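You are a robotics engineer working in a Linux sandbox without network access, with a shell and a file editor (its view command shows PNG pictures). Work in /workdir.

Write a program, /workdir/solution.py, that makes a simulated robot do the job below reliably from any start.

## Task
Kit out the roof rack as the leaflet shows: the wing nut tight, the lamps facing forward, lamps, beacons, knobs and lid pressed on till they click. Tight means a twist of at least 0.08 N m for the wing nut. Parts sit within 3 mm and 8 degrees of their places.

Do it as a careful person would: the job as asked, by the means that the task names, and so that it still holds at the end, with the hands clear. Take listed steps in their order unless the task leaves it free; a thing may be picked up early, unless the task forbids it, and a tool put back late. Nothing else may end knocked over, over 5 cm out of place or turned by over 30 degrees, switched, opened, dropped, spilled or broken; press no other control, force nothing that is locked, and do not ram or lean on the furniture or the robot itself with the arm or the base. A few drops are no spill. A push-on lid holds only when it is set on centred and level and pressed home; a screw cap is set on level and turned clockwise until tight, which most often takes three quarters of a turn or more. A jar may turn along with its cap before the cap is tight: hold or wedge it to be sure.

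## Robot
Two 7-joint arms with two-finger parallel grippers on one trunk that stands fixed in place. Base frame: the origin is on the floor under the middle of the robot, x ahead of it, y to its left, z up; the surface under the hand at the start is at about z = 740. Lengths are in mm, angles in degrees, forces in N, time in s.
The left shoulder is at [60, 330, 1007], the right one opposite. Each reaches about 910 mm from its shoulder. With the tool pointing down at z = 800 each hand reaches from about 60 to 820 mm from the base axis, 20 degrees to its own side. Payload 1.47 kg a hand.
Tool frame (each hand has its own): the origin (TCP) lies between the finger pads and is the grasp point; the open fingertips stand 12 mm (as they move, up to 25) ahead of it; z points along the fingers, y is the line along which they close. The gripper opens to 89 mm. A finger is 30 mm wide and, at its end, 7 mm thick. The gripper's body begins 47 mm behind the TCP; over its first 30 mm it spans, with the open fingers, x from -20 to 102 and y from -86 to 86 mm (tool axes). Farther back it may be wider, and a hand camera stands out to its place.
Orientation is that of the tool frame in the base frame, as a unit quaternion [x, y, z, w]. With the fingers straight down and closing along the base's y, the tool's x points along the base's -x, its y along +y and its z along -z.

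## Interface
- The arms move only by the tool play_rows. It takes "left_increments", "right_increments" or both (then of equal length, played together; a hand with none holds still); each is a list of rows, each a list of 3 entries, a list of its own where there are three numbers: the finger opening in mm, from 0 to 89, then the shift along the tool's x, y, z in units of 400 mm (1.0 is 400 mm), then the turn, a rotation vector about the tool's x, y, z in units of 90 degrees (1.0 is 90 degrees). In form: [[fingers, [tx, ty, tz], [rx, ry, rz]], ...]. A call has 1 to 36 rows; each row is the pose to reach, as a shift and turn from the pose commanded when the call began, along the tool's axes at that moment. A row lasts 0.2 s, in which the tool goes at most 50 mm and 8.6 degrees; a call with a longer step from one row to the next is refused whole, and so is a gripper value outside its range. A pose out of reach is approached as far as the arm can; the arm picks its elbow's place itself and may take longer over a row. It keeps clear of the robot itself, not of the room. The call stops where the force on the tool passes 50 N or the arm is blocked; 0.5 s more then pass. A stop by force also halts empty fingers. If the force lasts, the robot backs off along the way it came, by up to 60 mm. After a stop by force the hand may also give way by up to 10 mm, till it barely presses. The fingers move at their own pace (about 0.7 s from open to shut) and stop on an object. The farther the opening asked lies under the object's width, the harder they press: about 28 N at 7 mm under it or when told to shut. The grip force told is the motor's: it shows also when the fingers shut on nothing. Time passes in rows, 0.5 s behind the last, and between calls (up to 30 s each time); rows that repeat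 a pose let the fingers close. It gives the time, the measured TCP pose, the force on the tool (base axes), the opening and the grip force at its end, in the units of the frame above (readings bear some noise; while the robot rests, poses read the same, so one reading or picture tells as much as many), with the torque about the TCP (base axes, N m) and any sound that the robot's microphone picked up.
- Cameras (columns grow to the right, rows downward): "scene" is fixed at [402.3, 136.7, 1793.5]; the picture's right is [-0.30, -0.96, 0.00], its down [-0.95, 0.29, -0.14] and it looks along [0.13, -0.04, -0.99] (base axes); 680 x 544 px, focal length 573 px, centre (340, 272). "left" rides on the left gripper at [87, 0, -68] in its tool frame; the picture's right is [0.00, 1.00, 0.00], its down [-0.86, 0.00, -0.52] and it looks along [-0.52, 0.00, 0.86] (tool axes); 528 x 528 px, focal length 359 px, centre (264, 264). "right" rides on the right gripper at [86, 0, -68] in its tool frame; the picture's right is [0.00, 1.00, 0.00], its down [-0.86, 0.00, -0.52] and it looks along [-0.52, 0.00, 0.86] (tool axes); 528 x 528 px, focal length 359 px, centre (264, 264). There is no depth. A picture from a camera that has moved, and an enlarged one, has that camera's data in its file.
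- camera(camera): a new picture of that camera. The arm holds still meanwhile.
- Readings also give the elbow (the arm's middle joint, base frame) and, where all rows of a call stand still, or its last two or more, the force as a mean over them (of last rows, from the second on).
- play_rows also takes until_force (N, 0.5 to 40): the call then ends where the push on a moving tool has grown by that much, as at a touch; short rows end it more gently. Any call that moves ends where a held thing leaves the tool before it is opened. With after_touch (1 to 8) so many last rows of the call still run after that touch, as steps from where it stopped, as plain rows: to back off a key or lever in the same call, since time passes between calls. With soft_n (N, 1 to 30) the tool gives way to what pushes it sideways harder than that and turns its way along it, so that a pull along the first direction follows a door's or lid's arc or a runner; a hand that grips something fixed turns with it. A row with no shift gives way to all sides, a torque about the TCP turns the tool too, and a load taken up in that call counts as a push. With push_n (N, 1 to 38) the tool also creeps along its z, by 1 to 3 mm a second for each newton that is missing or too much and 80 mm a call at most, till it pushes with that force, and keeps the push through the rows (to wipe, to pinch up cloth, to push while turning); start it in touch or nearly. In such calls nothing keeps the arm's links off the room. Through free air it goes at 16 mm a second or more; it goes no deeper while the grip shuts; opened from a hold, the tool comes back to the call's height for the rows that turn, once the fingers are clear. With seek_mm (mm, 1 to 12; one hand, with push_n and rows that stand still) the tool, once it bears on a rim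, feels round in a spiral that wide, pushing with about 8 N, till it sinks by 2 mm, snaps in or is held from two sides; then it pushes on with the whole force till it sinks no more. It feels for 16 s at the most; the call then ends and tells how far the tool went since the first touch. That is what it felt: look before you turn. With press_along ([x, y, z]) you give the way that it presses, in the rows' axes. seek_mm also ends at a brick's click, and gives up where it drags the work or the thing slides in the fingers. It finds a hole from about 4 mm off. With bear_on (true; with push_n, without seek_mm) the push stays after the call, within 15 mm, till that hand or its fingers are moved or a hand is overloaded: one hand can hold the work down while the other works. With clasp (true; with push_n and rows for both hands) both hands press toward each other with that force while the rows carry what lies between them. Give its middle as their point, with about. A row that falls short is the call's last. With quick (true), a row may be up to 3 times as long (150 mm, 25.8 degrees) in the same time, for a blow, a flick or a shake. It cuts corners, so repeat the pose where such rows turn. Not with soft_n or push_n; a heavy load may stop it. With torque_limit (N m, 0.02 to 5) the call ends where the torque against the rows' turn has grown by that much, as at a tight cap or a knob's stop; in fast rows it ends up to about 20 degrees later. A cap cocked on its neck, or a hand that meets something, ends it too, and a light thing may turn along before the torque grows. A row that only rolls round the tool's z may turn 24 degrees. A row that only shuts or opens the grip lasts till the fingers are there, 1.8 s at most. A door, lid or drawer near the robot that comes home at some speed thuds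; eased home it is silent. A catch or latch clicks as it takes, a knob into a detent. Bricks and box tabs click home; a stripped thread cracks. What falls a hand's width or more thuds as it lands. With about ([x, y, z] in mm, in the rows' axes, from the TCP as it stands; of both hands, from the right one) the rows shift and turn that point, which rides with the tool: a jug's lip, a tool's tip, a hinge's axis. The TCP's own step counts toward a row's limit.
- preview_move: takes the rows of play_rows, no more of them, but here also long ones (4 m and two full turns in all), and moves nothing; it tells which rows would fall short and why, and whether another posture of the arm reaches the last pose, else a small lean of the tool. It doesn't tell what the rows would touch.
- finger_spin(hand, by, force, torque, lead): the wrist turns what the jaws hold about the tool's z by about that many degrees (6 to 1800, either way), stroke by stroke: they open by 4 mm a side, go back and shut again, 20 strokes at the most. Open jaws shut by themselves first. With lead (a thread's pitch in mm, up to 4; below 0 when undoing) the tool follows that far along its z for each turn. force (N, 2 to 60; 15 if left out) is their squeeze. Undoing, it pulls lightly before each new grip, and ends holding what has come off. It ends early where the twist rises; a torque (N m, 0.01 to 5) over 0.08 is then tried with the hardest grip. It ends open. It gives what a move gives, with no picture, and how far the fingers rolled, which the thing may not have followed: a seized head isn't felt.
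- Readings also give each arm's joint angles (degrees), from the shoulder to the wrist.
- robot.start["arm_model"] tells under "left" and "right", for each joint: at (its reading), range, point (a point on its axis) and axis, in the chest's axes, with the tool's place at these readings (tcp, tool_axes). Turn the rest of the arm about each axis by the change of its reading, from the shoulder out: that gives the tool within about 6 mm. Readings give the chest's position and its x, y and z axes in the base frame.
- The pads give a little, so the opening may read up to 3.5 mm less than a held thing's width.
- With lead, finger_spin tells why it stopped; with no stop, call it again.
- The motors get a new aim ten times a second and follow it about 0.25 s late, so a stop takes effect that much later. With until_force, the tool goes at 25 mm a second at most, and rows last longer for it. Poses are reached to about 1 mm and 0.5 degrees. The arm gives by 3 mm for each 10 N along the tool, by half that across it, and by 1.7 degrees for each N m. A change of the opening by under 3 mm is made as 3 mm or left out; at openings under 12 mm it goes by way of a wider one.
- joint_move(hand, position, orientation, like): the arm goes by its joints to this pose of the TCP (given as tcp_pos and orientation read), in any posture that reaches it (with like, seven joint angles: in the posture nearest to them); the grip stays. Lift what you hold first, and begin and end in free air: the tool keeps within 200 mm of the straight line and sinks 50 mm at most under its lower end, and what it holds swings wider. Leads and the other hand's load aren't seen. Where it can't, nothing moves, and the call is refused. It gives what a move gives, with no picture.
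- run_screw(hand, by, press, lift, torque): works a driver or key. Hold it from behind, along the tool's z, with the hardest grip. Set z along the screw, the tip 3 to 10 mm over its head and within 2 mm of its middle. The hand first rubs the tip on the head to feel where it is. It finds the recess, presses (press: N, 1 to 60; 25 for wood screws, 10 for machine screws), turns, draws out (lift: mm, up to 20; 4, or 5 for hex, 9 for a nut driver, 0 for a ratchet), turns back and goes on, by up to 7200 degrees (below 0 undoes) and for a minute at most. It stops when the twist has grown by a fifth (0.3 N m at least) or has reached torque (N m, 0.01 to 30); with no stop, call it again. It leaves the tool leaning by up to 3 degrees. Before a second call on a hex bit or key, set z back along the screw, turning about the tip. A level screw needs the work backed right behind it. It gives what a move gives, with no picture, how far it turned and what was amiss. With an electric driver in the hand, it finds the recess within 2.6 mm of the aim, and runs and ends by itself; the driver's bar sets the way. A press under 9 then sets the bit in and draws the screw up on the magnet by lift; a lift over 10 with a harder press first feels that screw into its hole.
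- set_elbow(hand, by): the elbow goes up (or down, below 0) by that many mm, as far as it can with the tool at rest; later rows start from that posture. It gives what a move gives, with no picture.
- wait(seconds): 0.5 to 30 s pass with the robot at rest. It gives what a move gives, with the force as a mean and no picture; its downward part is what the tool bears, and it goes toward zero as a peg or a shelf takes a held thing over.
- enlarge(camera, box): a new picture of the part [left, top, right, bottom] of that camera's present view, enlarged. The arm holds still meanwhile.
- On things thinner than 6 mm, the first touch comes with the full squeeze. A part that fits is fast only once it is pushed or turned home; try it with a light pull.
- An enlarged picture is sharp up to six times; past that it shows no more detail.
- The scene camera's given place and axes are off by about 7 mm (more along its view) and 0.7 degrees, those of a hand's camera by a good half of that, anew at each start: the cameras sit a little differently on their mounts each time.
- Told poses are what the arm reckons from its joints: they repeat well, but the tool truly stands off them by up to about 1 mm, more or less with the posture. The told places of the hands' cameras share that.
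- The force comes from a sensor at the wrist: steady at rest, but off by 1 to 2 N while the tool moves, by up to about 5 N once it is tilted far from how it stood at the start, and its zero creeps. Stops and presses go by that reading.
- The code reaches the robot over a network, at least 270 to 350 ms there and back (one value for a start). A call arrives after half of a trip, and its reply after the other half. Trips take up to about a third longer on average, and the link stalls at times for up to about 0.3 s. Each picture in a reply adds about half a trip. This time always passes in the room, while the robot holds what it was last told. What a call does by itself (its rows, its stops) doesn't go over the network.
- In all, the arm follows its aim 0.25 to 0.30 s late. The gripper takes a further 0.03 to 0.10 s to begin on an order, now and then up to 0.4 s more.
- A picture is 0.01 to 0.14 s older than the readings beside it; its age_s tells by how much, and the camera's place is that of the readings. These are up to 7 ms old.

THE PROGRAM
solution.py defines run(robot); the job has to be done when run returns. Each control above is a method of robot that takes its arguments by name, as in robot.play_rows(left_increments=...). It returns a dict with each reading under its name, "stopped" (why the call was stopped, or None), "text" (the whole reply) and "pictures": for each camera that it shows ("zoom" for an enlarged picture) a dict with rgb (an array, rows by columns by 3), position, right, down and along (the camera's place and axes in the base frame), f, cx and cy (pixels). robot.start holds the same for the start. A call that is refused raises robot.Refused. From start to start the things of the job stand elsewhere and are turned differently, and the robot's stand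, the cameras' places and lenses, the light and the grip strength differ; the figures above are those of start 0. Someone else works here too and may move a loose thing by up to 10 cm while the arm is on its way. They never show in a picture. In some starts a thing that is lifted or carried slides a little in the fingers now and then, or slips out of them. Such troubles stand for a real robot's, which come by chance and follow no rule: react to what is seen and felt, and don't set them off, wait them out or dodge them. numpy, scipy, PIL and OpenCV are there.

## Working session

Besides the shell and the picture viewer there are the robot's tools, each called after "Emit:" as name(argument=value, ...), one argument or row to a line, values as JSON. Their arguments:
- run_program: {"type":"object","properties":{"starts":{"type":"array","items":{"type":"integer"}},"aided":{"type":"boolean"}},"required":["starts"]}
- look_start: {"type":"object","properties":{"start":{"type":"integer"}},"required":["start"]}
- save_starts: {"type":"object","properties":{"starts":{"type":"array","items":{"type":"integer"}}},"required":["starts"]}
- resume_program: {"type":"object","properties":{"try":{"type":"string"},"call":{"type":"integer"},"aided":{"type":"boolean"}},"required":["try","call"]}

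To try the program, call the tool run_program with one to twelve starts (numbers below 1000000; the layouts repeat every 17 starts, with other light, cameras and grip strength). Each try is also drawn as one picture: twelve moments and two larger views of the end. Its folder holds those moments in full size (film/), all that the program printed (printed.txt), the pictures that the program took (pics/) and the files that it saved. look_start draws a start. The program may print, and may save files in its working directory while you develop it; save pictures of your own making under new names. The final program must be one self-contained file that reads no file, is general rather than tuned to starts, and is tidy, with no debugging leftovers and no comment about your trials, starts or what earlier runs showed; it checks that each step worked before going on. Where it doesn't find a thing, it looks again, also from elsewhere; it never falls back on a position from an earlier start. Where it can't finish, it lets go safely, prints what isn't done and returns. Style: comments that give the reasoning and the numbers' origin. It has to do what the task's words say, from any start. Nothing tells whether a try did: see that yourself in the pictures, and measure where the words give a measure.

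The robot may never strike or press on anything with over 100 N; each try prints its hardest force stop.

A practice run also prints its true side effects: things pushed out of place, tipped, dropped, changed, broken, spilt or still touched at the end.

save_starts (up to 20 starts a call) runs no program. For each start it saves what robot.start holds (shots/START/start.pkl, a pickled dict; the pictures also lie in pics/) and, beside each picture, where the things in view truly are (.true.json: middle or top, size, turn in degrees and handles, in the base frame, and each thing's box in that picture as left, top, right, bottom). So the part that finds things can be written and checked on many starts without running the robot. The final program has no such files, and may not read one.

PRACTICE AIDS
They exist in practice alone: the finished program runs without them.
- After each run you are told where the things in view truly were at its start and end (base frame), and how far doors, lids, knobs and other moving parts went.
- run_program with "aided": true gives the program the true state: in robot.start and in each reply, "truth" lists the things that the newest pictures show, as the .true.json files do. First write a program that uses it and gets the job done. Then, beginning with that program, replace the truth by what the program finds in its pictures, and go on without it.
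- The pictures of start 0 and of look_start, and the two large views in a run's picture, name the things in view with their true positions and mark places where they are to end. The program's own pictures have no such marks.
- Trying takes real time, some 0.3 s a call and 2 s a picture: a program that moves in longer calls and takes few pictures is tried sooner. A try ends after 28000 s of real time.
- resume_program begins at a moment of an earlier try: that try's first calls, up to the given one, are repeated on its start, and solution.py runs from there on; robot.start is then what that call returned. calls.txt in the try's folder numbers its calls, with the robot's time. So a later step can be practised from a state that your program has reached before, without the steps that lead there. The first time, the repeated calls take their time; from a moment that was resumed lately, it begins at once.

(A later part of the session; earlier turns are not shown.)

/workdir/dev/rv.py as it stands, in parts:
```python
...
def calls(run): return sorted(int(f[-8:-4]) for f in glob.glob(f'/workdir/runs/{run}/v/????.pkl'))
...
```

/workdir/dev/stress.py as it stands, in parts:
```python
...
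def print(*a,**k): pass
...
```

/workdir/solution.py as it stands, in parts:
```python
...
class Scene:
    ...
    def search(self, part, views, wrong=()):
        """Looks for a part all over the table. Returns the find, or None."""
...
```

```bash
cd /workdir; cp dev/final_042.py solution.py; python - <<'E'
import re,numpy as np
rows=[]
for l in open('runs/045_start161/log.txt'):
    m=re.search(r'F \[([^\]]*)\]',l)
    if m:
        f=np.array(m.group(1).split(),float); rows.append((np.linalg.norm(f),l.strip()[:230]))
rows.sort(reverse=True)
for r in rows[:8]: print(round(r[0],1),r[1])
E
grep -E "STEP|UNWIND|TROUBLE|move |cornered|free" runs/045_start161/log.txt | cut -c1-200
```

```text
30.9 #1272 t2738 r3692/317    . r [704.7 -31.  825.3] tilt [1.6 1.2] gap 0.0 22.0 F [ 0.2 -1.3 30.9] M [0.07, 0.17, 0.02]
30.8 #1162 t2513 r3306/305    . l [631.7 -32.3 826.5] tilt [ 1.3 -0.8] gap 0.0 21.5 F [ 0.7 -0.1 30.8] M [-0.01, -0.02, 0.01]
30.7 #1215 t2621 r3479/312    . l [629.8 -31.8 826.5] tilt [ 1.5 -0.7] gap 0.0 22.3 F [ 0.6  0.  30.7] M [0.01, -0.02, 0.0]
30.7 #1181 t2551 r3357/308    . l [630.5 -31.6 826.4] tilt [ 1.5 -0.7] gap 0.0 21.9 F [-0.1  0.5 30.7] M [-0.05, 0.03, -0.01]
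30.6 #1264 t2723 r3658/317    . r [700.  -32.5 825.2] tilt [1.9 1.2] gap 0.0 22.1 F [ 1.1 -0.4 30.6] M [0.12, 0.19, 0.03]
30.4 #1189 t2566 r3387/308    . l [629.2 -30.5 826.2] tilt [ 1.1 -0.8] gap 0.0 21.6 F [-0.4  0.7 30.4] M [-0.01, -0.04, -0.01]
30.2 #1197 t2582 r3422/308    . l [632.4 -32.2 826.2] tilt [ 1.3 -1.3] gap 0.0 21.7 F [-0.6  0.4 30.2] M [-0.03, 0.03, 0.02]
30.1 #1256 t2707 r3618/317    . r [702.5 -30.4 825.2] tilt [1.8 1. ] gap 0.0 22.4 F [ 1.3 -0.3 30.1] M [0.05, 0.15, 0.01]
#44 t93 r146/29 === STEP 0 wheel
#50 t131 r190/34 move wheel left 5.44 84 True [684.06 345.09 766.9  123.42 121.01 -10.54] [ 672.7    48.02  790.33 -155.93  -89.93   -0.  ]
#74 t192 r266/38 === STEP 1 wing nut
#85 t211 r293/42 move wing nut left 28.89 31.8 False [ 740.31  131.41  777.51 -136.09  112.72    5.94] [674.86 236.64 776.4   88.65 -88.65  54.33]
#102 t244 r338/44 move wing nut left 8.18 14.0 True [674.93 225.01 776.12 180.    -0.07  -0.  ] [ 671.92   48.48  826.39 -180.     -0.19   -0.  ]
#237 t540 r799/51 === STEP 2 sand ladder
#242 t549 r812/52 move sand ladder left 12.65 30 True [545.04 295.29 786.43 179.83  -0.03   7.85] [ 665.4   -30.72  803.16 -179.82   -0.34   -7.85]
#266 t594 r883/55 === STEP 3 sand ladder
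#269 t598 r889/56 UNWIND [ 113.4    9.6 -105.3  140.2   21.1   28.8   71.9] [ 573.41  222.37  884.99 -177.27   31.26    0.  ]
#285 t630 r937/76 free knob (8.16, 14.0) None
#292 t666 r967/77 UNWIND [ 174.7  -63.3 -132.1   63.3  -44.6   70.6   56.7] [474.69 161.21 801.62 180.     0.     0.  ]
#311 t707 r1025/80 move sand ladder left 12.02 30 True [ 547.32  234.38  785.01 -180.      0.03    0.  ] [ 668.04  -29.82  809.25 -180.     -0.36   -0.  ]
#337 t763 r1092/83 === STEP 4 knob
#342 t772 r1108/86 move knob left 17.27 14.0 True [808.53  95.19 772.99 172.64 -16.67  38.27] [ 632.12  -29.2   821.05 -154.11  -64.28  -34.17]
#415 t919 r1333/98 === STEP 5 knob
#420 t929 r1347/101 move knob right 10.25 14.0 True [ 469.    159.39  777.35   -0.07 -180.      0.  ] [ 702.99  -29.39  816.69 -109.35 -142.98   -0.  ]
#455 t1000 r1452/104 === STEP 6 beacon
#460 t1010 r1472/114 move beacon right 41.01 22.0 False [568.53 -85.48 778.45 130.04 122.4    2.06] [ 469.81  166.21  778.79 -127.28 -127.28    0.  ]
#477 t1047 r1516/119 move beacon right 26.23 15.5 False [457.03 166.66 778.18   0.27 167.67  -0.03] [450.13 166.21 775.06 146.54  -0.   104.53]
#495 t1090 r1569/123 move beacon left 8.75 15.5 True [ 467.72  164.8   779.95  101.31 -148.78   -0.  ] [ 731.96   90.38  813.81 -173.87  -46.57   -0.  ]
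#538 t1191 r1718/141 move beacon left 45.74 15.5 False [ 792.05  176.99  773.   -172.15  -31.36  -26.13] [ 469.81  174.47  779.72 -119.27 -119.27  -15.7 ]
#555 t1231 r1775/146 move beacon right 24.08 15.5 False [ 469.12  154.94  778.14 -123.18  119.21   12.61] [451.55 166.21 774.57 146.54  -0.   104.53]
#573 t1273 r1826/150 move beacon left 8.21 15.5 True [ 467.5   165.42  779.91  108.96 -143.28   -0.  ] [731.44  89.29 813.81  89.86 155.96  -0.  ]
#580 t1293 r1840/151 UNWIND [ 126.9  -40.7 -102.5  131.2  -53.3   52.5  -45.7] [731.46  89.26 832.26  89.86 155.96  -0.  ]
#609 t1350 r1918/154 === STEP 7 beacon
#614 t1360 r1931/158 move beacon right 27.22 15.5 False [408.79 -44.6  769.29  63.61 156.68  -6.48] [451.55 166.21 774.57 146.54  -0.   104.53]
#632 t1403 r1973/162 move beacon right 11.47 15.5 True [473.67 165.35 781.12 179.15  -2.69  15.67] [ 736.71  -45.79  815.04 -179.3    -0.19  -15.69]
#664 t1469 r2051/166 === STEP 8 cooler
#669 t1478 r2065/169 move cooler right 7.19 54 True [ 623.71 -171.96  785.07   50.85  172.67   -0.  ] [581.47  63.98 806.3  180.    -0.01   0.  ]
#692 t1524 r2137/173 === STEP 9 lid
#698 t1538 r2154/175 move lid right 25.32 55 False [ 776.48 -111.12  777.28  159.84  -23.77   40.14] [459.82 171.98 775.55 143.49 -38.45  74.7 ]
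#715 t1572 r2195/177 move lid right 7.57 55 True [468.38 166.12 776.08 173.72 -46.89   1.54] [581.73  63.69 819.87 180.     0.01  -0.  ]
#745 t1626 r2265/181 === STEP 10 extinguisher
#750 t1634 r2279/185 move extinguisher right 6.47 15 True [ 686.71 -202.07  785.63  171.82   53.64    0.  ] [ 581.62  -36.2   806.81 -127.25  127.3     0.  ]
#773 t1682 r2339/190 === STEP 11 gas bottle
#778 t1692 r2353/195 move gas bottle right 6.65 27.5 True [ 567.79 -252.74  786.32 -176.29  -36.37   -0.  ] [ 581.51    4.07  807.62   89.96 -155.91    0.  ]
#801 t1743 r2420/199 === STEP 12 red can
#807 t1758 r2438/202 move red can right 6.81 17.0 True [ 763.52 -276.37  787.4   172.01  -47.7     7.51] [ 527.53   70.31  808.25 -124.73 -124.71   -5.45]
#832 t1808 r2491/207 === STEP 13 green can
#837 t1819 r2502/210 move green can right 5.16 17.0 True [ 539.88 -305.83  781.8   176.67  -34.47    0.  ] [ 527.55   22.21  811.83 -127.28 -127.28   -0.  ]
#861 t1866 r2550/215 === STEP 14 blue can
#867 t1880 r2563/218 move blue can right 8.01 17.0 True [ 762.23 -173.25  789.11  174.95  -30.65   15.31] [ 527.6   -31.59  810.01 -122.05 -122.04  -10.68]
#891 t1928 r2615/223 === STEP 15 lamp
#896 t1938 r2629/229 move lamp right 17.5 21.5 False [ 550.19 -146.96  778.21 -114.63  -76.65  -59.67] [ 569.53 -160.38  780.93 -107.28  107.28   33.83]
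#913 t1977 r2664/231 move lamp right 3.42 16.0 True [ 570.31 -139.45  788.37 -180.      0.62    0.  ] [ 485.72   78.98  822.32 -127.3  -127.26   -0.  ]
#944 t2034 r2730/236 === STEP 16 lamp
#949 t2045 r2763/261 move lamp right 36.64 32.0 False [ 457.88 -307.82  768.36 -147.82  102.71   -0.  ] [ 469.81  154.21  777.38  127.28 -127.28   -0.  ]
#967 t2104 r2825/267 move lamp right 15.11 21.5 False [ 447.94  166.28  774.53 -147.29   -0.44 -103.13] [ 587.35 -138.89  786.36 -177.27   -0.     31.26]
#984 t2142 r2865/270 move lamp right 3.42 16.0 True [ 570.5  -139.13  788.52 -126.19 -128.36    0.  ] [ 485.82   41.02  822.32 -127.28 -127.28   -0.  ]
#1015 t2202 r2928/275 === STEP 17 lamp
#1020 t2212 r2942/280 move lamp right 17.79 21.5 False [ 454.76 -132.84  779.24  129.49  103.82  -22.83] [447.25 166.21 778.3  147.45  -0.   103.24]
#1037 t2254 r2980/283 move lamp right 3.42 16.0 True [ 470.01  166.38  788.32 -126.67  127.88   -0.  ] [ 485.68    2.86  822.32 -127.29 -127.27   -0.  ]
#1070 t2321 r3065/288 === STEP 18 lamp
#1075 t2332 r3079/293 move lamp left 18.29 21.5 False [ 403.61 -251.73  769.16  150.09  -25.53   78.13] [644.83 202.53 780.93 107.28 107.28 -33.83]
#1082 t2356 r3095/294 UNWIND [-66.1 -64.  121.6 106.8 -19.7   1.4  90.4] [644.83 202.57 806.6  107.28 107.28 -33.83]
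#1097 t2382 r3122/296 move lamp left 3.41 16.0 True [645.5  181.56 788.87 179.99  -1.82  -0.  ] [ 485.72  -35.37  822.32 -127.23  127.33    0.  ]
#1133 t2454 r3211/303 === STEP 4 knob
#1242 t2672 r3568/315 === STEP 5 knob
#1284 t2763 r3721/320 === STEP 9 lid
#1289 t2772 r3731/321 === STEP 15 lamp
#1294 t2781 r3743/323 === STEP 16 lamp
#1299 t2790 r3753/325 === STEP 17 lamp
#1304 t2800 r3764/328 === STEP 18 lamp
```

```bash
cd /workdir; python - <<'E'
L=[l.split() for l in open('runs/043_start161/calls.txt')]
t=0;out=[]
for l in L:
    n,tt,name=int(l[0]),float(l[1]),l[3]
    out.append(f"{n}{ {'play_rows':'p','camera':'C','enlarge':'E','joint_move':'JM'}.get(name,name)}{tt-t:.1f}"+(' '.join(l[4:]))); t=tt
for i in range(0,len(out),20): print(' '.join(out[i:i+20]))
E
```

```text
1C0.2 2C0.5 3p6.0 4p1.0 5p5.5 6p1.1 7C0.3 8p2.5 9C0.3 10p2.9 11C0.3 12p3.3 13C0.3 14p3.2 15C0.4 16p4.8 17C0.3 18p8.2 19C0.3 20p6.2
21C0.3 22p2.0 23p4.6 24p1.8 25p4.4 26p2.7 27C0.4 28p2.4 29C0.4 30p2.9 31C0.3 32p3.3 33C0.3 34p3.3 35C0.3 36p5.2 37C0.3 38p2.5 39C0.2 40p2.8
41C0.3 42p2.0 43p4.4 44p1.8 45p32.9 46C0.4 47E0.4 48p6.0 49p3.6 50E0.3 51p10.8 52E0.3 53p2.4 54p2.6 55p1.3 56p2.0 57p3.4 58E0.3 59C0.7 60p2.0
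61p2.3 62p2.0 63p2.1 64p2.0 65p1.4 66p1.9 67p2.3 68E0.3 69p5.8 70E0.3 71p3.8 72C0.3 73E0.7 74p6.7 75p1.1 76E0.3 77p2.5 78C0.3 79E0.6 80p6.1
81p1.1 82E0.3 83p3.6 84C0.3 85E0.7 86p4.1 87E0.3 88p5.1 89E0.3 90p1.9 91p2.9 92E0.3 93p5.7 94E0.3 95p3.5 96C0.3 97E0.6 98p5.9 99p1.1 100E0.3
101p2.8 102C0.3 103p5.6 104C0.3 105p2.8 106C0.3 107E0.6 108p4.1 109E0.3 110p4.1 111E0.3 112p2.3 113p1.9 114p1.8 115p1.4 116p3.2 117E0.3 118p2.0 119p2.4 120p1.3
121p1.7 122p3.2 123C0.3 124E0.5 125p4.1 126E0.3 127p2.3 128E0.3 129p2.1 130p2.0 131p1.4 132p1.4 133p2.2 134E0.3 135C0.5 136p2.0 137p1.4 138p2.2 139p1.3 140p1.4
141p3.1 142E0.3 143p5.8 144E0.3 145p4.1 146C0.3 147E0.6 148p4.3 149E0.3 150p3.5 151p1.9 152p1.5 153p8.0 154p1.5 155p2.7 156p1.0 157p1.5 158p7.8 159p1.1 160p1.5
161p2.5 162p1.0 163p1.5 164p7.9 165p1.1 166p1.4 167p2.5 168p1.1 169p1.2 170p8.0 171p1.1 172p1.3 173p2.5 174p1.0 175p1.5 176p7.9 177p1.1 178p1.5 179p2.4 180p1.3
181p1.4 182p8.0 183p1.1 184p1.2 185p2.5 186p1.1 187p1.4 188p7.9 189p1.1 190p1.4 191p2.6 192p1.2 193p1.3 194p7.8 195p1.1 196p1.4 197p2.5 198p1.0 199p1.5 200p7.9
201p1.0 202p1.5 203p2.5 204p1.0 205p1.5 206p7.8 207p1.1 208p1.5 209p2.4 210p1.2 211p1.3 212p7.8 213p1.1 214p1.4 215p2.7 216p1.0 217p1.5 218p7.9 219p1.0 220p1.2
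221p2.5 222p1.1 223p1.5 224p6.4 225p1.3 226p1.3 227p1.2 228p1.2 229p1.3 230p1.3 231p1.2 232p1.3 233p1.3 234p1.2 235p1.3 236p1.2 237p1.3 238p1.3 239p1.2 240p1.3
241p1.2 242p1.9 243p1.3 244p1.9 245p3.3 246E0.3 247p5.7 248E0.3 249p4.0 250C0.3 251E0.7 252p4.0 253E0.3 254p4.1 255C0.2 256E0.6 257p4.8 258E0.4 259p4.7 260E0.3
261p2.1 262p1.5 263p1.8 264p1.2 265p3.2 266E0.3 267C0.5 268p2.0 269p1.4 270p3.7 271p1.3 272p1.2 273p3.0 274E0.3 275p5.7 276E0.3 277p3.3 278C0.4 279E0.7 280p6.1
281p1.1 282E0.4 283p3.4 284C0.3 285E0.6 286p4.1 287E0.4 288p2.4 289E0.3 290p2.1 291p1.5 292p1.8 293p1.3 294p2.9 295E0.3 296C0.5 297p2.0 298p1.4 299p3.2 300p1.2
301p1.3 302p3.0 303E0.3 304p5.7 305E0.3 306p3.8 307C0.3 308E0.7 309p6.7 310p1.1 311E0.3 312p3.4 313C0.3 314E0.6 315p5.8 316E0.3 317p5.8 318E0.4 319p2.9 320p1.9
321p1.2 322p1.5 323p2.7 324E0.3 325C0.6 326p2.0 327p1.4 328p2.3 329p1.3 330p1.4 331p2.3 332p1.5 333p2.0 334p2.1 335p2.1 336p2.0 337p1.5 338p3.1 339E0.3 340p6.5
341E0.3 342p4.1 343C0.3 344E0.6 345p4.3 346E0.3 347p4.5 348C0.3 349E0.6 350p6.1 351p1.1 352E0.3 353p7.3 354p4.4 355E0.4 356p2.1 357p1.7 358p1.2 359p1.5 360p2.0
361p2.1 362JM2.7 363p3.3 364E0.4 365C0.6 366p2.7 367p1.6 368p1.8 369p2.1 370p1.6 371p1.5 372p1.8 373p1.4 374p2.0 375p2.1 376p2.1 377p2.0 378p1.5 379p2.5 380E0.3
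381p5.9 382p1.1 383E0.3 384p3.0 385C0.3 386E0.6 387p6.0 388p1.0 389E0.3 390p3.2 391C0.2 392E0.7 393p4.1 394E0.3 395p13.0 396E0.3 397p2.3 398p1.9 399p1.2 400p1.5
401p2.6 402E0.3 403p2.0 404p2.9 405p1.2 406p1.5 407p1.5 408C0.4 409E0.5 410p5.1 411E0.3 412p11.7 413E0.3 414p2.3 415p2.1 416p1.2 417p1.7 418p6.2 419p1.1 420E0.3
421p2.2 422p2.3 423p1.3 424p1.7 425p3.6 426C0.3 427E0.5 428p4.0 429E0.3 430p7.9 431p4.2 432E0.3 433p2.3 434p2.1 435p1.2 436p1.7 437p5.3 438E0.3 439C0.7 440p1.9
441p1.5 442p1.8 443p1.3 444p1.7 445p2.9 446p1.5 447p1.9 448p2.1 449p2.1 450p2.0 451p1.5 452p2.3 453E0.2 454p5.9 455p1.1 456E0.3 457p4.5 458C0.3 459E0.5 460p6.0
461p1.1 462E0.3 463p4.6 464C0.3 465E0.6 466p4.4 467E0.3 468p8.9 469p4.6 470E0.3 471p2.3 472p1.9 473p1.3 474p1.4 475p6.0 476E0.3 477p1.8 478p2.8 479p1.3 480p1.6
481p3.3 482C0.3 483E0.5 484p4.1 485E0.3 486p6.0 487E0.3 488p2.2 489p2.1 490p1.2 491p1.7 492p3.1 493E0.3 494C0.6 495p2.0 496p1.5 497p2.0 498p1.3 499p1.7 500p4.5
501p1.8 502p1.7 503p2.1 504p2.0 505p2.1 506p1.5 507p2.6 508E0.3 509p5.9 510p1.1 511E0.3 512p4.0 513C0.4 514E0.5 515p6.7 516E0.3 517p3.9 518C0.3 519E0.6 520p4.2
521E0.3 522p4.3 523E0.3 524p2.2 525p2.2 526p1.8 527p2.4 528p2.6 529E0.3 530C0.6 531p1.7 532p1.4 533p2.2 534p1.3 535p1.7 536p2.6 537E0.3 538p5.7 539E0.3 540p3.2
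541C0.3 542E0.5 543p4.2 544E0.2 545p5.8 546C0.3 547E0.6 548p6.0 549p1.1 550E0.3 551p5.8 552E0.3 553p2.2 554p2.5 555p1.5 556p1.8 557p3.6 558E0.3 559p2.1 560p2.1
561p1.2 562p1.5 563p3.2 564C0.3 565E0.5 566p4.0 567E0.4 568p4.2 569E0.4 570p2.0 571p1.7 572p2.0 573p1.6 574p2.1 575E0.4 576C0.5 577p1.6 578p1.5 579p2.4 580p1.3
581p1.4 582p1.4 583p1.6 584p2.0 585p2.1 586p2.0 587p2.0 588p1.5 589p2.9 590E0.3 591p5.7 592E0.3 593p3.0 594C0.3 595E0.6 596p4.1 597E0.3 598p3.5 599C0.3 600E0.7
601p4.5 602E0.3 603p5.8 604E0.3 605p2.1 606p2.6 607p1.3 608p2.1 609p4.3 610E0.3 611C0.7 612p1.9 613p1.6 614p1.8 615p2.2 616p2.0 617p1.7 618p2.0 619p3.4 620E0.3
621p5.8 622E0.3 623p3.0 624C0.3 625E0.7 626p4.0 627E0.4 628p4.4 629C0.3 630E0.6 631p4.1 632E0.3 633p5.1 634E0.3 635p2.4 636p2.7 637p2.0 638p2.1 639p2.9 640E0.3
641C0.6 642p1.8 643p1.5 644p1.8 645p2.1 646p1.3 647p2.1 648p2.9 649E0.2 650p5.1 651E0.3 652p3.0 653C0.4 654E0.5 655p4.0 656E0.4 657p4.5 658C0.3 659E0.6 660p7.4
661p2.0 662E0.3 663p6.2 664E0.4 665p2.3 666p2.8 667p2.3 668p2.1 669p4.3 670E0.3 671C0.6 672p1.9 673p1.5 674p2.6 675p1.3 676p2.0 677p2.3 678E0.3 679p5.1 680E0.3
681p3.1 682C0.3 683E0.4 684p4.1 685E0.3 686p4.8 687C0.2 688E0.6 689p4.1 690E0.3 691p6.4 692E0.3 693p2.1 694p2.7 695p1.3 696p1.9 697p4.2 698E0.3 699C0.6 700p1.7
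701p1.5 702p2.4 703p1.3 704p1.8 705p2.3 706E0.4 707p5.0 708E0.4 709p3.0 710C0.3 711E0.7 712p4.1 713E0.2 714p5.9 715C0.3 716E0.4 717p6.0 718p1.0 719E0.3 720p6.2
721E0.3 722p2.1 723p2.7 724p1.2 725p2.1 726p4.3 727E0.3 728C0.6 729p1.9 730p1.6 731p2.3 732p1.3 733p2.2 734p2.8 735E0.2 736p5.9 737p1.1 738E0.3 739p3.1 740C0.3
741E0.6 742p4.1 743E0.3 744p3.4 745C0.3 746E0.6 747p4.1 748E0.3 749p10.6 750E0.3 751p2.3 752p1.9 753p1.8 754p1.5 755p5.7 756E0.4 757p2.1 758p2.5 759p1.3 760p1.9
761p2.1 762C0.3 763E0.6 764p4.0 765E0.3 766p2.7 767E0.3 768p2.1 769p2.0 770p1.3 771p1.7 772p3.5 773E0.4 774C0.6 775p1.9 776p1.4 777p2.2 778p1.2 779p1.7 780p3.7
781p1.5 782p1.9 783p2.0 784p2.1 785p2.0 786p1.5 787p2.9 788E0.3 789p5.7 790E0.3 791p3.1 792C0.2 793E0.5 794p4.1 795E0.3 796p6.1 797C0.3 798E0.6 799p5.1 800E0.3
801p32.0 802C0.4 803E0.7 804p5.2 805E0.3 806p11.9 807E0.4 808p2.5 809p1.8 810p1.8 811p1.7 812p4.9 813E0.4 814p2.5 815p2.8 816p1.3 817p2.0 818p4.1 819C0.3 820E0.6
821p4.2 822E0.4 823p4.2 824E0.3 825p2.4 826p2.1 827p1.6 828p1.7 829p5.8 830p1.1 831E0.3 832C0.8 833p1.7 834p1.4 835p2.1 836p1.3 837p1.7 838p5.9 839p3.5 840p1.5
841p2.0 842p2.0 843p2.1 844p2.1 845p1.5 846p3.1 847E0.3 848p6.2 849p1.1 850E0.3 851p4.2 852C0.3 853E0.5 854p4.2 855E0.3 856p7.8 857C0.3 858E0.6 859p5.3 860E0.3
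861p32.2 862C0.3 863E0.7 864p5.2 865E0.5 866p12.0 867p6.0 868E0.3 869p3.2 870p1.9 871p1.8 872p1.5 873p5.6 874E0.3 875p2.2 876p2.8 877p1.3 878p1.9 879p2.9 880C0.3
881E0.5 882p4.4 883E0.3 884p3.9 885E0.3 886p2.5 887p2.0 888p1.3 889p1.6 890p3.7 891E0.3 892C0.7 893p2.0 894p1.4 895p1.9 896p2.1 897p1.6 898p1.7 899p3.3 900p1.5
901p2.0 902p2.0 903p2.1 904p2.1 905p1.5 906p2.9 907E0.3 908p7.6 909E0.3 910p4.0 911C0.3 912E0.6 913p4.3 914E0.3 915p6.4 916C0.3 917E0.5 918p6.1 919p1.1 920E0.3
921p35.6 922p5.0 923E0.4 924p2.3 925p1.9 926p1.8 927p1.4 928p2.4 929E0.3 930p2.0 931p2.7 932p1.2 933p2.3 934p2.5 935C0.3 936E0.6 937p4.2 938E0.3 939p11.9 940p6.3
941E0.3 942p2.2 943p1.8 944p1.9 945p1.4 946p5.5 947E0.3 948p3.1 949p3.1 950p1.2 951p1.8 952p2.7 953C0.3 954E0.6 955p4.2 956E0.3 957p4.6 958E0.3 959p2.4 960p2.2
961p1.2 962p1.7 963p3.2 964E0.3 965C0.8 966p2.0 967p1.2 968p2.3 969p1.4 970p1.6 971p4.4 972p1.5 973p1.8 974p2.0 975p2.1 976p2.0 977p1.6 978p3.3 979E0.2 980p7.6
981E0.3 982p4.0 983C0.3 984E0.6 985p4.2 986E0.3 987p6.7 988E0.3 989p5.8 990E0.3 991p8.2
```

```bash
cd /workdir; awk -F'[# ]' '$2>=337 && $2<=456' runs/045_start161/log.txt | cut -c1-210
```

```text
#337 t763 r1092/83 look sand ladder [334, 337] [667.05 -31.57 786.88] tilt 0.1 yaw -180 c0.96 e0.77  ('sand ladder', [0.1, -0.6, 0.9], 0, -90.0)
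#337 t763 r1092/83 home? sand ladder [-0.43 -1.9   1.15  0.06 -0.07 -0.22]
#337 t763 r1092/83 === STEP 4 knob
#338 t766 r1096/83    . l [769.7 111.8 820.4] tilt [27.2 -8.7] gap 88.8 0.1 F [ 0.1  0.4 -0.4] M [-0.08, 0.0, -0.03]  
#339 t766 r1097/83 glance 339 [ 0.13 -0.95 -0.2   0.03  0.01  0.07] 0.39 202.82
#339 t766 r1097/83   wide [ 1.1  -2.13  0.01 -0.04 -0.   -0.62] 0.57 204.25
#341 t772 r1104/84    . l [785.   95.4 829.4] tilt [14.3 -4.5] gap 88.8 0.2 F [-0.1 -0.1 -0.3] M [0.0, -0.01, 0.01]  
#342 t772 r1106/84 look knob [340, 342] [807.63  95.36 746.72] tilt 0.0 yaw 4 c1.00 e0.86  ('ladder knob', [0.6, 0.4, 0.7], 0, 62.0)
#342 t772 r1106/84 home? knob [176.78 124.33 -48.06   0.     0.     3.69]
#342 t772 r1108/86 move knob left 17.27 14.0 True [808.53  95.19 772.99 172.64 -16.67  38.27] [ 632.12  -29.2   821.05 -154.11  -64.28  -34.17]
#343 t778 r1112/86    . l [808.   95.2 801.4] tilt [23.6 -4.5] gap 88.4 0.1 F [-0.4  0.2 -0.4] M [-0.02, -0.04, 0.0]  
#344 t778 r1113/86 hover knob [344] [807.47  95.03 746.73] tilt 0.0 yaw -11 c0.56 e0.49 [-0.16 -0.33  0.02  0.01 -0.01 -0.03] ('ladder knob', [0.5, 0.0, 0.7], 0, 62.0)
#345 t780 r1115/86    . l [808.4  95.2 792. ] tilt [23.6 -4.5] gap 21.2 0.0 F [ 0.   0.  -0.1] M [0.01, 0.01, 0.01]  
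#346 t782 r1117/86    . l [808.2  94.4 773. ] tilt [23.9 -4.9] gap 21.2 0.2 F [-0.2 -0.1 -0.3] M [0.02, -0.02, 0.03]  
#347 t783 r1119/86    . l [808.5  94.1 773.5] tilt [24.  -4.9] gap 14.0 18.6 F [-0.3 -0.1  0. ] M [0.03, -0.03, 0.02]  
#348 t785 r1121/86    . l [808.   94.6 791.6] tilt [23.6 -4.5] gap 14.0 18.0 F [-0.1 -0.2 -0.4] M [0.05, -0.01, 0.03]  
#349 t788 r1126/86    . l [631.7 -28.  841.4] tilt [17.3 17.4] gap 14.0 18.2 F [ 0.3  0.2 -0.1] M [-0.01, 0.03, 0.03]  
#350 t788 r1127/86 held knob [350] [631.07 -28.42 814.06] tilt 0.1 yaw 45 c0.88 e0.86 [ 0.39  0.06 -0.09  0.03 -0.36  0.02] ('ladder knob', [1.1, -0.4, 1.1], 0, 118.0)
#351 t788 r1129/86 glance 351 [-0.19  0.03 -0.14 -0.09  0.43 -0.19] 0.54 910.33
#352 t790 r1132/86    . l [631.6 -29.7 836.1] tilt [17.4 17.1] gap 14.0 18.2 F [ 0.2  0.1 -0.2] M [0.01, 0.02, 0.03]  
#353 t792 r1134/86    . l [631.8 -29.5 831.9] tilt [17.3 17.4] gap 14.0 18.8 F [ 0.3 -0.2  0. ] M [0.04, 0.03, 0.05]  
#354 t793 r1138/86    . l [632.3 -30.3 829. ] tilt [17.2 17.5] gap 14.0 18.6 F [0.7 0.  0.6] M [-0.06, 0.03, 0.03] stopped in row 5 (left hand): the force on the tool changed by as much as was asked 
#354 t793 r1138/86 high [-0.29 -1.03  7.87  0.1   0.03  0.27]
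#355 t795 r1144/86    . l [632.  -30.1 824. ] tilt [17.2 17.5] gap 14.0 18.2 F [-0.6  0.   3.7] M [-0.04, 0.05, 0.02]  
#355 t795 r1144/86 high [-0.36 -0.67  2.87  0.1   0.03  0.27]
#355 t795 r1144/86 high [-0.36 -0.67  2.87  0.1   0.03  0.27]
#355 t795 r1144/86 high [-0.36 -0.67  2.87  0.1   0.03  0.27]
#355 t795 r1144/86 high [-0.36 -0.67  2.87  0.1   0.03  0.27]
#355 t795 r1144/86 mounted knob False
#356 t797 r1147/86    . l [631.7 -30.1 821.8] tilt [17.2 17.5] gap 19.2 0.0 F [ 0.3 -0.1 -0.2] M [0.04, 0.01, 0.05]  
#357 t798 r1148/86    . l [632.1 -30.1 841.9] tilt [17.2 17.5] gap 19.2 0.0 F [ 0.3  0.1 -0.4] M [0.04, 0.03, 0.05]  
#358 t800 r1151/86    . l [631.7 -31.5 844.4] tilt [ 0.4 -0. ] gap 0.0 21.0 F [0.1 0.3 0. ] M [-0.04, 0.01, 0.0]  
#359 t802 r1153/86    . l [631.  -30.3 830.7] tilt [-0.4 -0.1] gap 0.0 20.7 F [ 0.2  0.2 -0.1] M [-0.04, 0.04, 0.01]  
#360 t804 r1156/86    . l [632.3 -30.6 828. ] tilt [0.1 0.3] gap 0.0 21.3 F [0.1 0.  0.6] M [0.0, 0.03, -0.01] stopped in row 5 (left hand): the force on the tool changed by as much as was asked 
#361 t806 r1162/86    . l [632.2 -30.5 827.7] tilt [ 0.4 -0.2] gap 0.0 21.9 F [-0.2  0.9 10.3] M [0.01, 0.01, 0.01]  
#362 t808 r1168/86    . l [632.2 -30.5 826.5] tilt [ 0.6 -0.4] gap 0.0 21.8 F [-2.   0.9 17.8] M [0.01, 0.05, 0.01]  heard: snap
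#363 t810 r1174/86    . l [629.9 -29.6 826.8] tilt [0. 0.] gap 0.0 22.1 F [ 1.3 -0.8  1.8] M [-0.03, -0.02, 0.0]  
#363 t810 r1174/86 pressed True 0 [-1.64  1.03 -1.07] 0.0
#364 t812 r1177/86    . l [631.5 -29.7 846.2] tilt [-0.1  0.1] gap 0.0 21.0 F [-0.1  0.1 -0.3] M [0.0, -0.03, 0.0]  
#365 t814 r1180/87    . l [607.4 121.5 977.7] tilt [12.8 -7.4] gap 88.8 0.1 F [0.2 0.4 0. ] M [-0.06, 0.03, -0.03]  
#367 t820 r1187/87    . l [502.7  -6.7 968.8] tilt [ 25.2 -13.7] gap 88.8 0.0 F [ 0.   0.2 -0.4] M [-0.03, -0.01, -0.01]  
#368 t820 r1188/88 rack again [-0.38 -0.02  1.86 -0.16  0.66  0.07] [0.6, 0.61, 0.6]
#369 t824 r1192/88    . l [610.1 -24.1 880.7] tilt [12.7 -7.9] gap 88.8 0.0 F [-0.5 -0.3 -0.6] M [0.04, -0.08, 0.03]  
#370 t824 r1193/88 glance 370 [ 0.58 -0.21  0.97  0.34  0.16 -0.15] 0.76 929.06
#372 t829 r1198/88    . l [637.4 -32.1 882.1] tilt [-0.2  0. ] gap 88.8 0.1 F [-0.2  0.3  0. ] M [-0.04, -0.04, -0.01]  
#373 t829 r1200/89 look knob [371, 373] [631.2  -31.01 797.39] tilt 0.0 yaw 44 c0.95 e0.80  ('ladder knob', [0.2, -0.0, 1.4], 0, 120.0)
#373 t829 r1200/89 home? knob [ 0.03 -1.16  2.62  0.    0.   -1.14]
#374 t833 r1204/89    . l [630.7 -31.1 842.8] tilt [0.  0.2] gap 0.0 20.1 F [-0.3  0.  -0.1] M [-0.01, -0.04, 0.0]  
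#375 t836 r1206/89    . l [631.3 -30.6 830.9] tilt [0.  0.2] gap 0.0 20.2 F [ 0.2  0.  -0.3] M [0.0, 0.04, 0.01]  
#376 t837 r1209/89    . l [631.3 -31.3 827. ] tilt [-0.2 -0.3] gap 0.0 20.0 F [ 0.  -0.2  0.3] M [0.08, -0.05, 0.0] stopped in row 5 (left hand): the force on the tool changed by as much as was asked 
#377 t839 r1215/89    . l [631.4 -31.4 826.9] tilt [-0.2 -0.3] gap 0.0 22.1 F [ 0.  -0.4  2. ] M [0.06, -0.05, -0.01]  
#377 t839 r1215/89 pressed True 0 [ 0.2  -0.39 -0.86] 0.0
#378 t841 r1218/89    . l [631.3 -30.4 846.8] tilt [0.2 0.1] gap 0.0 20.5 F [-0.2  0.  -0.6] M [-0.01, -0.04, 0.01]  
#379 t844 r1221/89    . l [607.3 121.4 976.9] tilt [13.1 -7.3] gap 88.8 0.0 F [-0.2  0.1 -0.6] M [-0.02, -0.04, 0.0]  
#381 t850 r1227/90    . l [502.8  -7.4 969.6] tilt [ 24.9 -13.9] gap 88.8 0.0 F [-0.3  0.4 -0.3] M [-0.06, -0.02, -0.01]  
#382 t850 r1229/91 rack again [-0.12  0.54  1.43 -0.24  0.35 -0.2 ] [0.63, 0.63, 0.62]
#383 t854 r1231/91    . l [609.4 -24.9 880.5] tilt [12.3 -8.2] gap 88.8 0.0 F [-0.2  0.  -0.6] M [-0.02, -0.03, -0.01]  
#384 t854 r1232/91 glance 384 [ 0.77 -0.72  0.9   0.33  0.16  0.04] 0.76 949.14
#386 t860 r1237/91    . l [636.9 -32.7 882.1] tilt [0.3 0.4] gap 88.8 0.0 F [-0.1  0.  -0.5] M [0.01, -0.03, 0.0]  
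#387 t860 r1239/92 look knob [385, 387] [631.1  -30.77 797.34] tilt 0.0 yaw -5 c0.95 e0.81  ('ladder knob', [0.1, 0.2, 1.3], 0, 120.0)
#387 t860 r1239/92 home? knob [ 0.24 -1.41  2.56  0.    0.   -5.44]
#388 t864 r1242/92    . l [631.  -30.4 841.7] tilt [-0.1  0.1] gap 0.0 22.5 F [ 0.  -0.1 -0.3] M [0.02, 0.0, 0.01]  
#389 t866 r1243/92    . l [631.2 -30.9 832. ] tilt [-0.1  0.1] gap 0.0 22.8 F [-0.1 -0.4 -0.3] M [0.06, -0.02, 0.0]  
#390 t867 r1245/92    . l [631.5 -30.7 826.8] tilt [-0.1  0.1] gap 0.0 22.4 F [-0.3  0.3  0.5] M [-0.04, -0.05, 0.01] stopped in row 5 (left hand): the force on the tool changed by as much as was asked 
#391 t869 r1251/92    . l [631.6 -30.7 826.8] tilt [-0.1  0.1] gap 0.0 22.0 F [-0.3  0.3  2.2] M [-0.04, -0.05, -0.01]  
#391 t869 r1251/92 pressed True 0 [ 0.49  0.03 -0.93] 0.0
#392 t871 r1254/92    . l [630.8 -30.7 847.9] tilt [ 0.  -0.3] gap 0.0 22.5 F [-0.3  0.1 -0.4] M [-0.02, -0.05, 0.0]  
#393 t873 r1256/92    . l [606.2 122.2 976.3] tilt [12.8 -7.4] gap 88.8 0.1 F [-0.3 -0.1  0.2] M [0.01, -0.02, 0.01]  
#395 t879 r1265/93    . l [502.2  -6.8 968.8] tilt [ 25.3 -13.7] gap 88.8 0.1 F [-0.2  0.2 -0.5] M [-0.06, -0.04, -0.01]  
#396 t879 r1268/93 rack again [ 0.16 -0.82  2.01 -0.13  0.68  0.17] [0.61, 0.62, 0.61]
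#397 t883 r1272/94    . l [609.2 -24.5 880.5] tilt [12.5 -8.1] gap 88.8 0.1 F [-0.3  0.2 -0.3] M [-0.05, -0.04, 0.0]  
#398 t883 r1273/94 glance 398 [ 0.69  0.02  0.92  0.33  0.16 -0.13] 0.77 941.24
#400 t888 r1280/94    . l [637.1 -31.7 883. ] tilt [-0.1  0.1] gap 88.8 0.1 F [-0.1  0.  -0.1] M [0.0, -0.03, -0.01]  
#401 t888 r1282/95 look knob [399, 401] [631.03 -31.04 797.53] tilt 0.0 yaw -5 c0.95 e0.81  ('ladder knob', [0.0, -0.0, 1.5], 0, 120.0)
#401 t888 r1282/95 home? knob [-0.15 -0.91  2.75  0.    0.   -5.31]
#402 t893 r1287/95    . l [631.7 -31.6 842.4] tilt [-0.1  0.1] gap 0.0 21.3 F [-0.6  0.2 -0.5] M [-0.04, -0.1, 0.0]  
#403 t894 r1289/95    . l [631.  -31.4 831.9] tilt [-0.1  0.1] gap 0.0 21.0 F [ 0.  -0.2 -0.3] M [0.02, 0.0, 0.0]  
#404 t896 r1293/95    . l [631.  -30.5 826.7] tilt [ 0.2 -0.3] gap 0.0 21.9 F [ 0.2 -0.2  0.1] M [0.02, 0.0, 0.0] stopped in row 6 (left hand): the force on the tool changed by as much as was asked 
#405 t898 r1300/95    . l [631.  -30.5 826.7] tilt [ 0.2 -0.3] gap 0.0 21.5 F [ 0.4 -0.1  0.7] M [0.0, 0.0, 0.0]  
#405 t898 r1300/95 pressed True 0 [-0.06  0.52 -1.24] 0.0
#406 t900 r1303/95    . l [630.8 -30.9 847.6] tilt [-0.1  0.1] gap 0.0 20.7 F [-0.5  0.2 -0.1] M [-0.03, -0.08, 0.0]  
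#407 t903 r1306/95    . l [608.  121.3 976.1] tilt [13.  -7.5] gap 88.8 0.0 F [ 0.  -0.1 -0.6] M [0.0, 0.0, 0.0]  
#409 t910 r1317/96    . l [502.1  -7.  968.5] tilt [ 24.9 -13.7] gap 88.8 0.0 F [-0.1  0.2 -0.4] M [-0.04, -0.02, 0.01]  
#410 t910 r1319/96 rack again [-0.04  0.56  1.2  -0.22  0.41 -0.15] [0.6, 0.6, 0.6]
#411 t914 r1323/97    . l [609.5 -24.2 881.1] tilt [12.6 -7.9] gap 88.8 0.1 F [-0.3  0.2 -0.7] M [-0.05, -0.07, 0.0]  
#412 t914 r1325/97 glance 412 [ 0.34 -0.74  0.92  0.33  0.18 -0.  ] 0.76 947.81
#414 t919 r1331/97    . l [637.1 -32.8 882.7] tilt [0.2 0.3] gap 88.8 0.1 F [-0.5  0.  -0.2] M [0.0, -0.07, -0.01]  
#415 t919 r1333/98 look knob [413, 415] [630.91 -30.98 797.22] tilt 0.0 yaw -5 c0.96 e0.80  ('ladder knob', [-0.1, 0.0, 1.2], 0, 120.0)
#415 t919 r1333/98 home? knob [-0.08 -1.36  2.44  0.    0.   -5.37]
#415 t919 r1333/98 === STEP 5 knob
#416 t923 r1338/98    . l [474.9 158.1 839.8] tilt [-0.1  0.1] gap 88.8 0.0 F [-0.1  0.1 -0.3] M [-0.02, -0.03, -0.01]  
#417 t923 r1339/98 glance 417 [-0.34 -0.12  0.23  0.01  0.    0.06] 0.65 249.58
#419 t929 r1344/98    . l [464.8 156.7 841.5] tilt [-0.2 -0.2] gap 88.8 0.1 F [ 0.2  0.2 -0.5] M [-0.03, 0.02, 0.0]  
#420 t929 r1346/99 look knob [418, 420] [469.   159.39 755.44] tilt 0.0 yaw -0 c0.97 e0.79  ('ladder knob', [0.0, 0.4, 0.4], 0, 174.0)
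#420 t929 r1346/99 home? knob [-233.39  189.52  -39.34   -0.      0.     -0.23]
#420 t929 r1347/101 move knob right 10.25 14.0 True [ 469.    159.39  777.35   -0.07 -180.      0.  ] [ 702.99  -29.39  816.69 -109.35 -142.98   -0.  ]
#421 t936 r1353/101    . l [ 268.6  511.3 1046.5] tilt [ 0.2 -0.1] gap 88.8 0.1 F [-0.1  0.  -0.1] M [0.01, -0.01, 0.0]  
#422 t942 r1358/101    . r [462.3 132.5 818.9] tilt [ 1.  -0.6] gap 88.8 0.2 F [0.  0.  0.3] M [-0.01, -0.02, -0.01]  
#423 t943 r1359/101    . r [469.2 158.5 806.9] tilt [0. 0.] gap 88.8 0.1 F [-0.1  0.   0.2] M [-0.01, 0.0, 0.0]  
#424 t943 r1361/101 hover knob [424] [468.8  160.79 755.44] tilt 0.0 yaw -0 c0.73 e0.58 [-0.2   1.4  -0.   -0.02  0.   -0.05] ('ladder knob', [-0.2, 1.8, 0.4], 0, 174.0)
#425 t946 r1363/101    . r [468.8 160.8 797.1] tilt [0. 0.] gap 21.2 0.0 F [-0.4  0.2  0.2] M [-0.04, -0.06, -0.01]  
#426 t947 r1365/101    . r [469.4 161.2 777.6] tilt [0. 0.] gap 21.2 0.0 F [-0.2  0.1 -0.1] M [-0.04, -0.03, -0.01]  
#427 t949 r1366/101    . r [469.3 161.2 777.5] tilt [0. 0.] gap 14.0 17.1 F [-0.5  0.   0.2] M [-0.02, -0.08, -0.01]  
#428 t950 r1367/101    . r [469.  160.7 796. ] tilt [0. 0.] gap 14.0 16.6 F [-0.4  0.4  0. ] M [-0.08, -0.06, 0.0]  
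#429 t953 r1372/101    . r [702.  -30.5 837.4] tilt [ 0.1 -0.1] gap 14.0 17.2 F [-0.1 -0.1  0. ] M [0.0, -0.02, 0.0]  
#430 t953 r1373/101   slid? (1.03, 0.7) (1.03, 0.7)
#430 t953 r1373/101 held knob [430] [701.92 -29.87 815.84] tilt 0.2 yaw -75 c1.03 e0.70 [-0.21  0.02  0.12 -0.02 -0.08  0.  ] ('ladder knob', [-0.1, 1.1, 0.8], 0, 100.0)
#431 t953 r1375/101 glance 431 [-0.31 -0.68 -1.03 -0.08  0.04 -0.09] 0.75 289.2
#432 t956 r1379/101    . r [703.  -30.1 830.2] tilt [ 0.1 -0.1] gap 14.0 16.8 F [-0.1  0.   0.1] M [-0.02, -0.01, 0.0]  
#433 t958 r1381/101    . r [703.2 -30.8 827.8] tilt [-0.2  0.3] gap 14.0 17.2 F [-0.4  0.1  0.2] M [-0.03, -0.07, 0.0]  
#434 t960 r1385/101    . r [702.9 -30.2 823.4] tilt [0. 0.] gap 14.0 17.3 F [-0.2  0.6 -0.1] M [-0.05, -0.08, 0.0] stopped in row 5 (right hand): the force on the tool changed by as much as was asked 
#434 t960 r1385/101 high [-0.16  0.25  7.45  0.02 -0.08 -0.14]
#435 t962 r1391/101    . r [702.9 -30.1 819.1] tilt [0.2 0. ] gap 14.0 16.6 F [-1.4 -0.2  5.8] M [-0.03, 0.0, 0.0]  
#435 t962 r1391/101 high [-0.25  0.36  3.15  0.18 -0.1  -0.23]
#435 t962 r1391/101 high [-0.25  0.36  3.15  0.18 -0.1  -0.23]
#435 t962 r1391/101 high [-0.25  0.36  3.15  0.18 -0.1  -0.23]
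#435 t962 r1391/101 high [-0.25  0.36  3.15  0.18 -0.1  -0.23]
#435 t962 r1391/101 mounted knob False
#436 t963 r1395/101    . r [702.7 -30.3 819. ] tilt [0. 0.] gap 18.9 0.0 F [-0.1  0.1 -0.1] M [-0.02, -0.02, 0.0]  
#437 t965 r1397/101    . r [702.1 -30.9 834.4] tilt [0. 0.] gap 18.9 0.1 F [-0.2  0.2 -0.1] M [-0.04, -0.02, 0.0]  
#438 t966 r1399/102    . r [703.  -29.  842.7] tilt [0.2 0. ] gap 0.0 22.7 F [-0.1  0.1  0.6] M [-0.03, -0.02, -0.01]  
#439 t968 r1401/102    . r [702.7 -30.2 831. ] tilt [0.2 0. ] gap 0.0 22.5 F [-0.4 -0.1  0.1] M [0.0, -0.07, 0.0]  
#440 t970 r1404/102    . r [703.3 -29.6 827.2] tilt [-0.3 -0.3] gap 0.0 21.8 F [-0.2  0.   0.9] M [-0.01, -0.03, 0.0] stopped in row 5 (right hand): the force on the tool changed by as much as was asked 
#441 t972 r1410/102    . r [703.2 -29.6 826.8] tilt [0.2 0.1] gap 0.0 21.8 F [-1.6 -1.5 11.2] M [-0.06, -0.01, 0.0]  
#442 t974 r1416/102    . r [703.  -29.9 825.5] tilt [0.6 0.3] gap 0.0 21.5 F [-0.4 -0.5 15.5] M [0.01, 0.0, -0.01]  heard: snap
#443 t976 r1422/102    . r [701.4 -30.5 825.6] tilt [-0.3  0. ] gap 0.0 21.8 F [0.6 1.  3. ] M [-0.03, -0.06, -0.01]  
#443 t976 r1422/102 pressed True 0 [-1.48 -0.7  -1.7 ] 0.0
#444 t978 r1424/102    . r [702.6 -30.1 846.1] tilt [-0.4 -0.2] gap 0.0 22.1 F [-0.2  0.3  0.3] M [-0.06, -0.04, -0.01]  
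#445 t981 r1427/102    . r [549.3  75.9 982.9] tilt [ 0.3 -0.1] gap 88.8 0.1 F [ 0.  -0.1  0. ] M [0.01, -0.01, 0.0]  
#447 t987 r1434/102    . r [583.1 -83.9 968.8] tilt [23.3 15.4] gap 88.8 0.0 F [ 0.1 -0.2  0. ] M [0.04, 0.04, 0.01]  
#448 t988 r1435/102    . r [584.9 -91.5 967.6] tilt [24.2 15.5] gap 88.8 0.0 F [0.1 0.  0.3] M [0.01, 0.05, 0.01]  
#449 t988 r1437/103 rack again [ 0.12  0.07 -0.01  0.02  0.11 -0.2 ] [0.78, 0.78, 0.79]
#450 t992 r1440/103    . r [684.7 -45.  879.3] tilt [13.4  6.1] gap 88.8 0.1 F [-0.1 -0.1  0.1] M [0.03, 0.01, -0.01]  
#451 t992 r1442/103 glance 451 [-0.04 -0.03  0.12 -0.02  0.02  0.09] 0.76 1044.04
#453 t999 r1449/104    . r [680.1 -33.7 879.1] tilt [13.4  6.2] gap 88.8 0.1 F [-0.2  0.2  0. ] M [-0.01, -0.01, -0.01]  
#454 t1000 r1450/104    . r [680.  -34.2 879.2] tilt [13.2  6.3] gap 88.8 0.1 F [0.  0.3 0.3] M [-0.04, 0.02, -0.02]  
#455 t1000 r1452/104 look knob [452, 455] [702.78 -29.78 795.97] tilt 0.0 yaw 11 c0.93 e0.90  ('ladder knob', [0.8, 1.2, -0.0], 0, 100.0)
#455 t1000 r1452/104 home? knob [-0.15 -0.17  1.19 -0.    0.   -4.07]
#455 t1000 r1452/104 === STEP 6 beacon
#456 t1004 r1455/105    . r [543.1 -87.2 844.7] tilt [13.4  6.3] gap 88.8 0.0 F [ 0.  -0.1  0.2] M [0.02, 0.02, 0.0]  
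```

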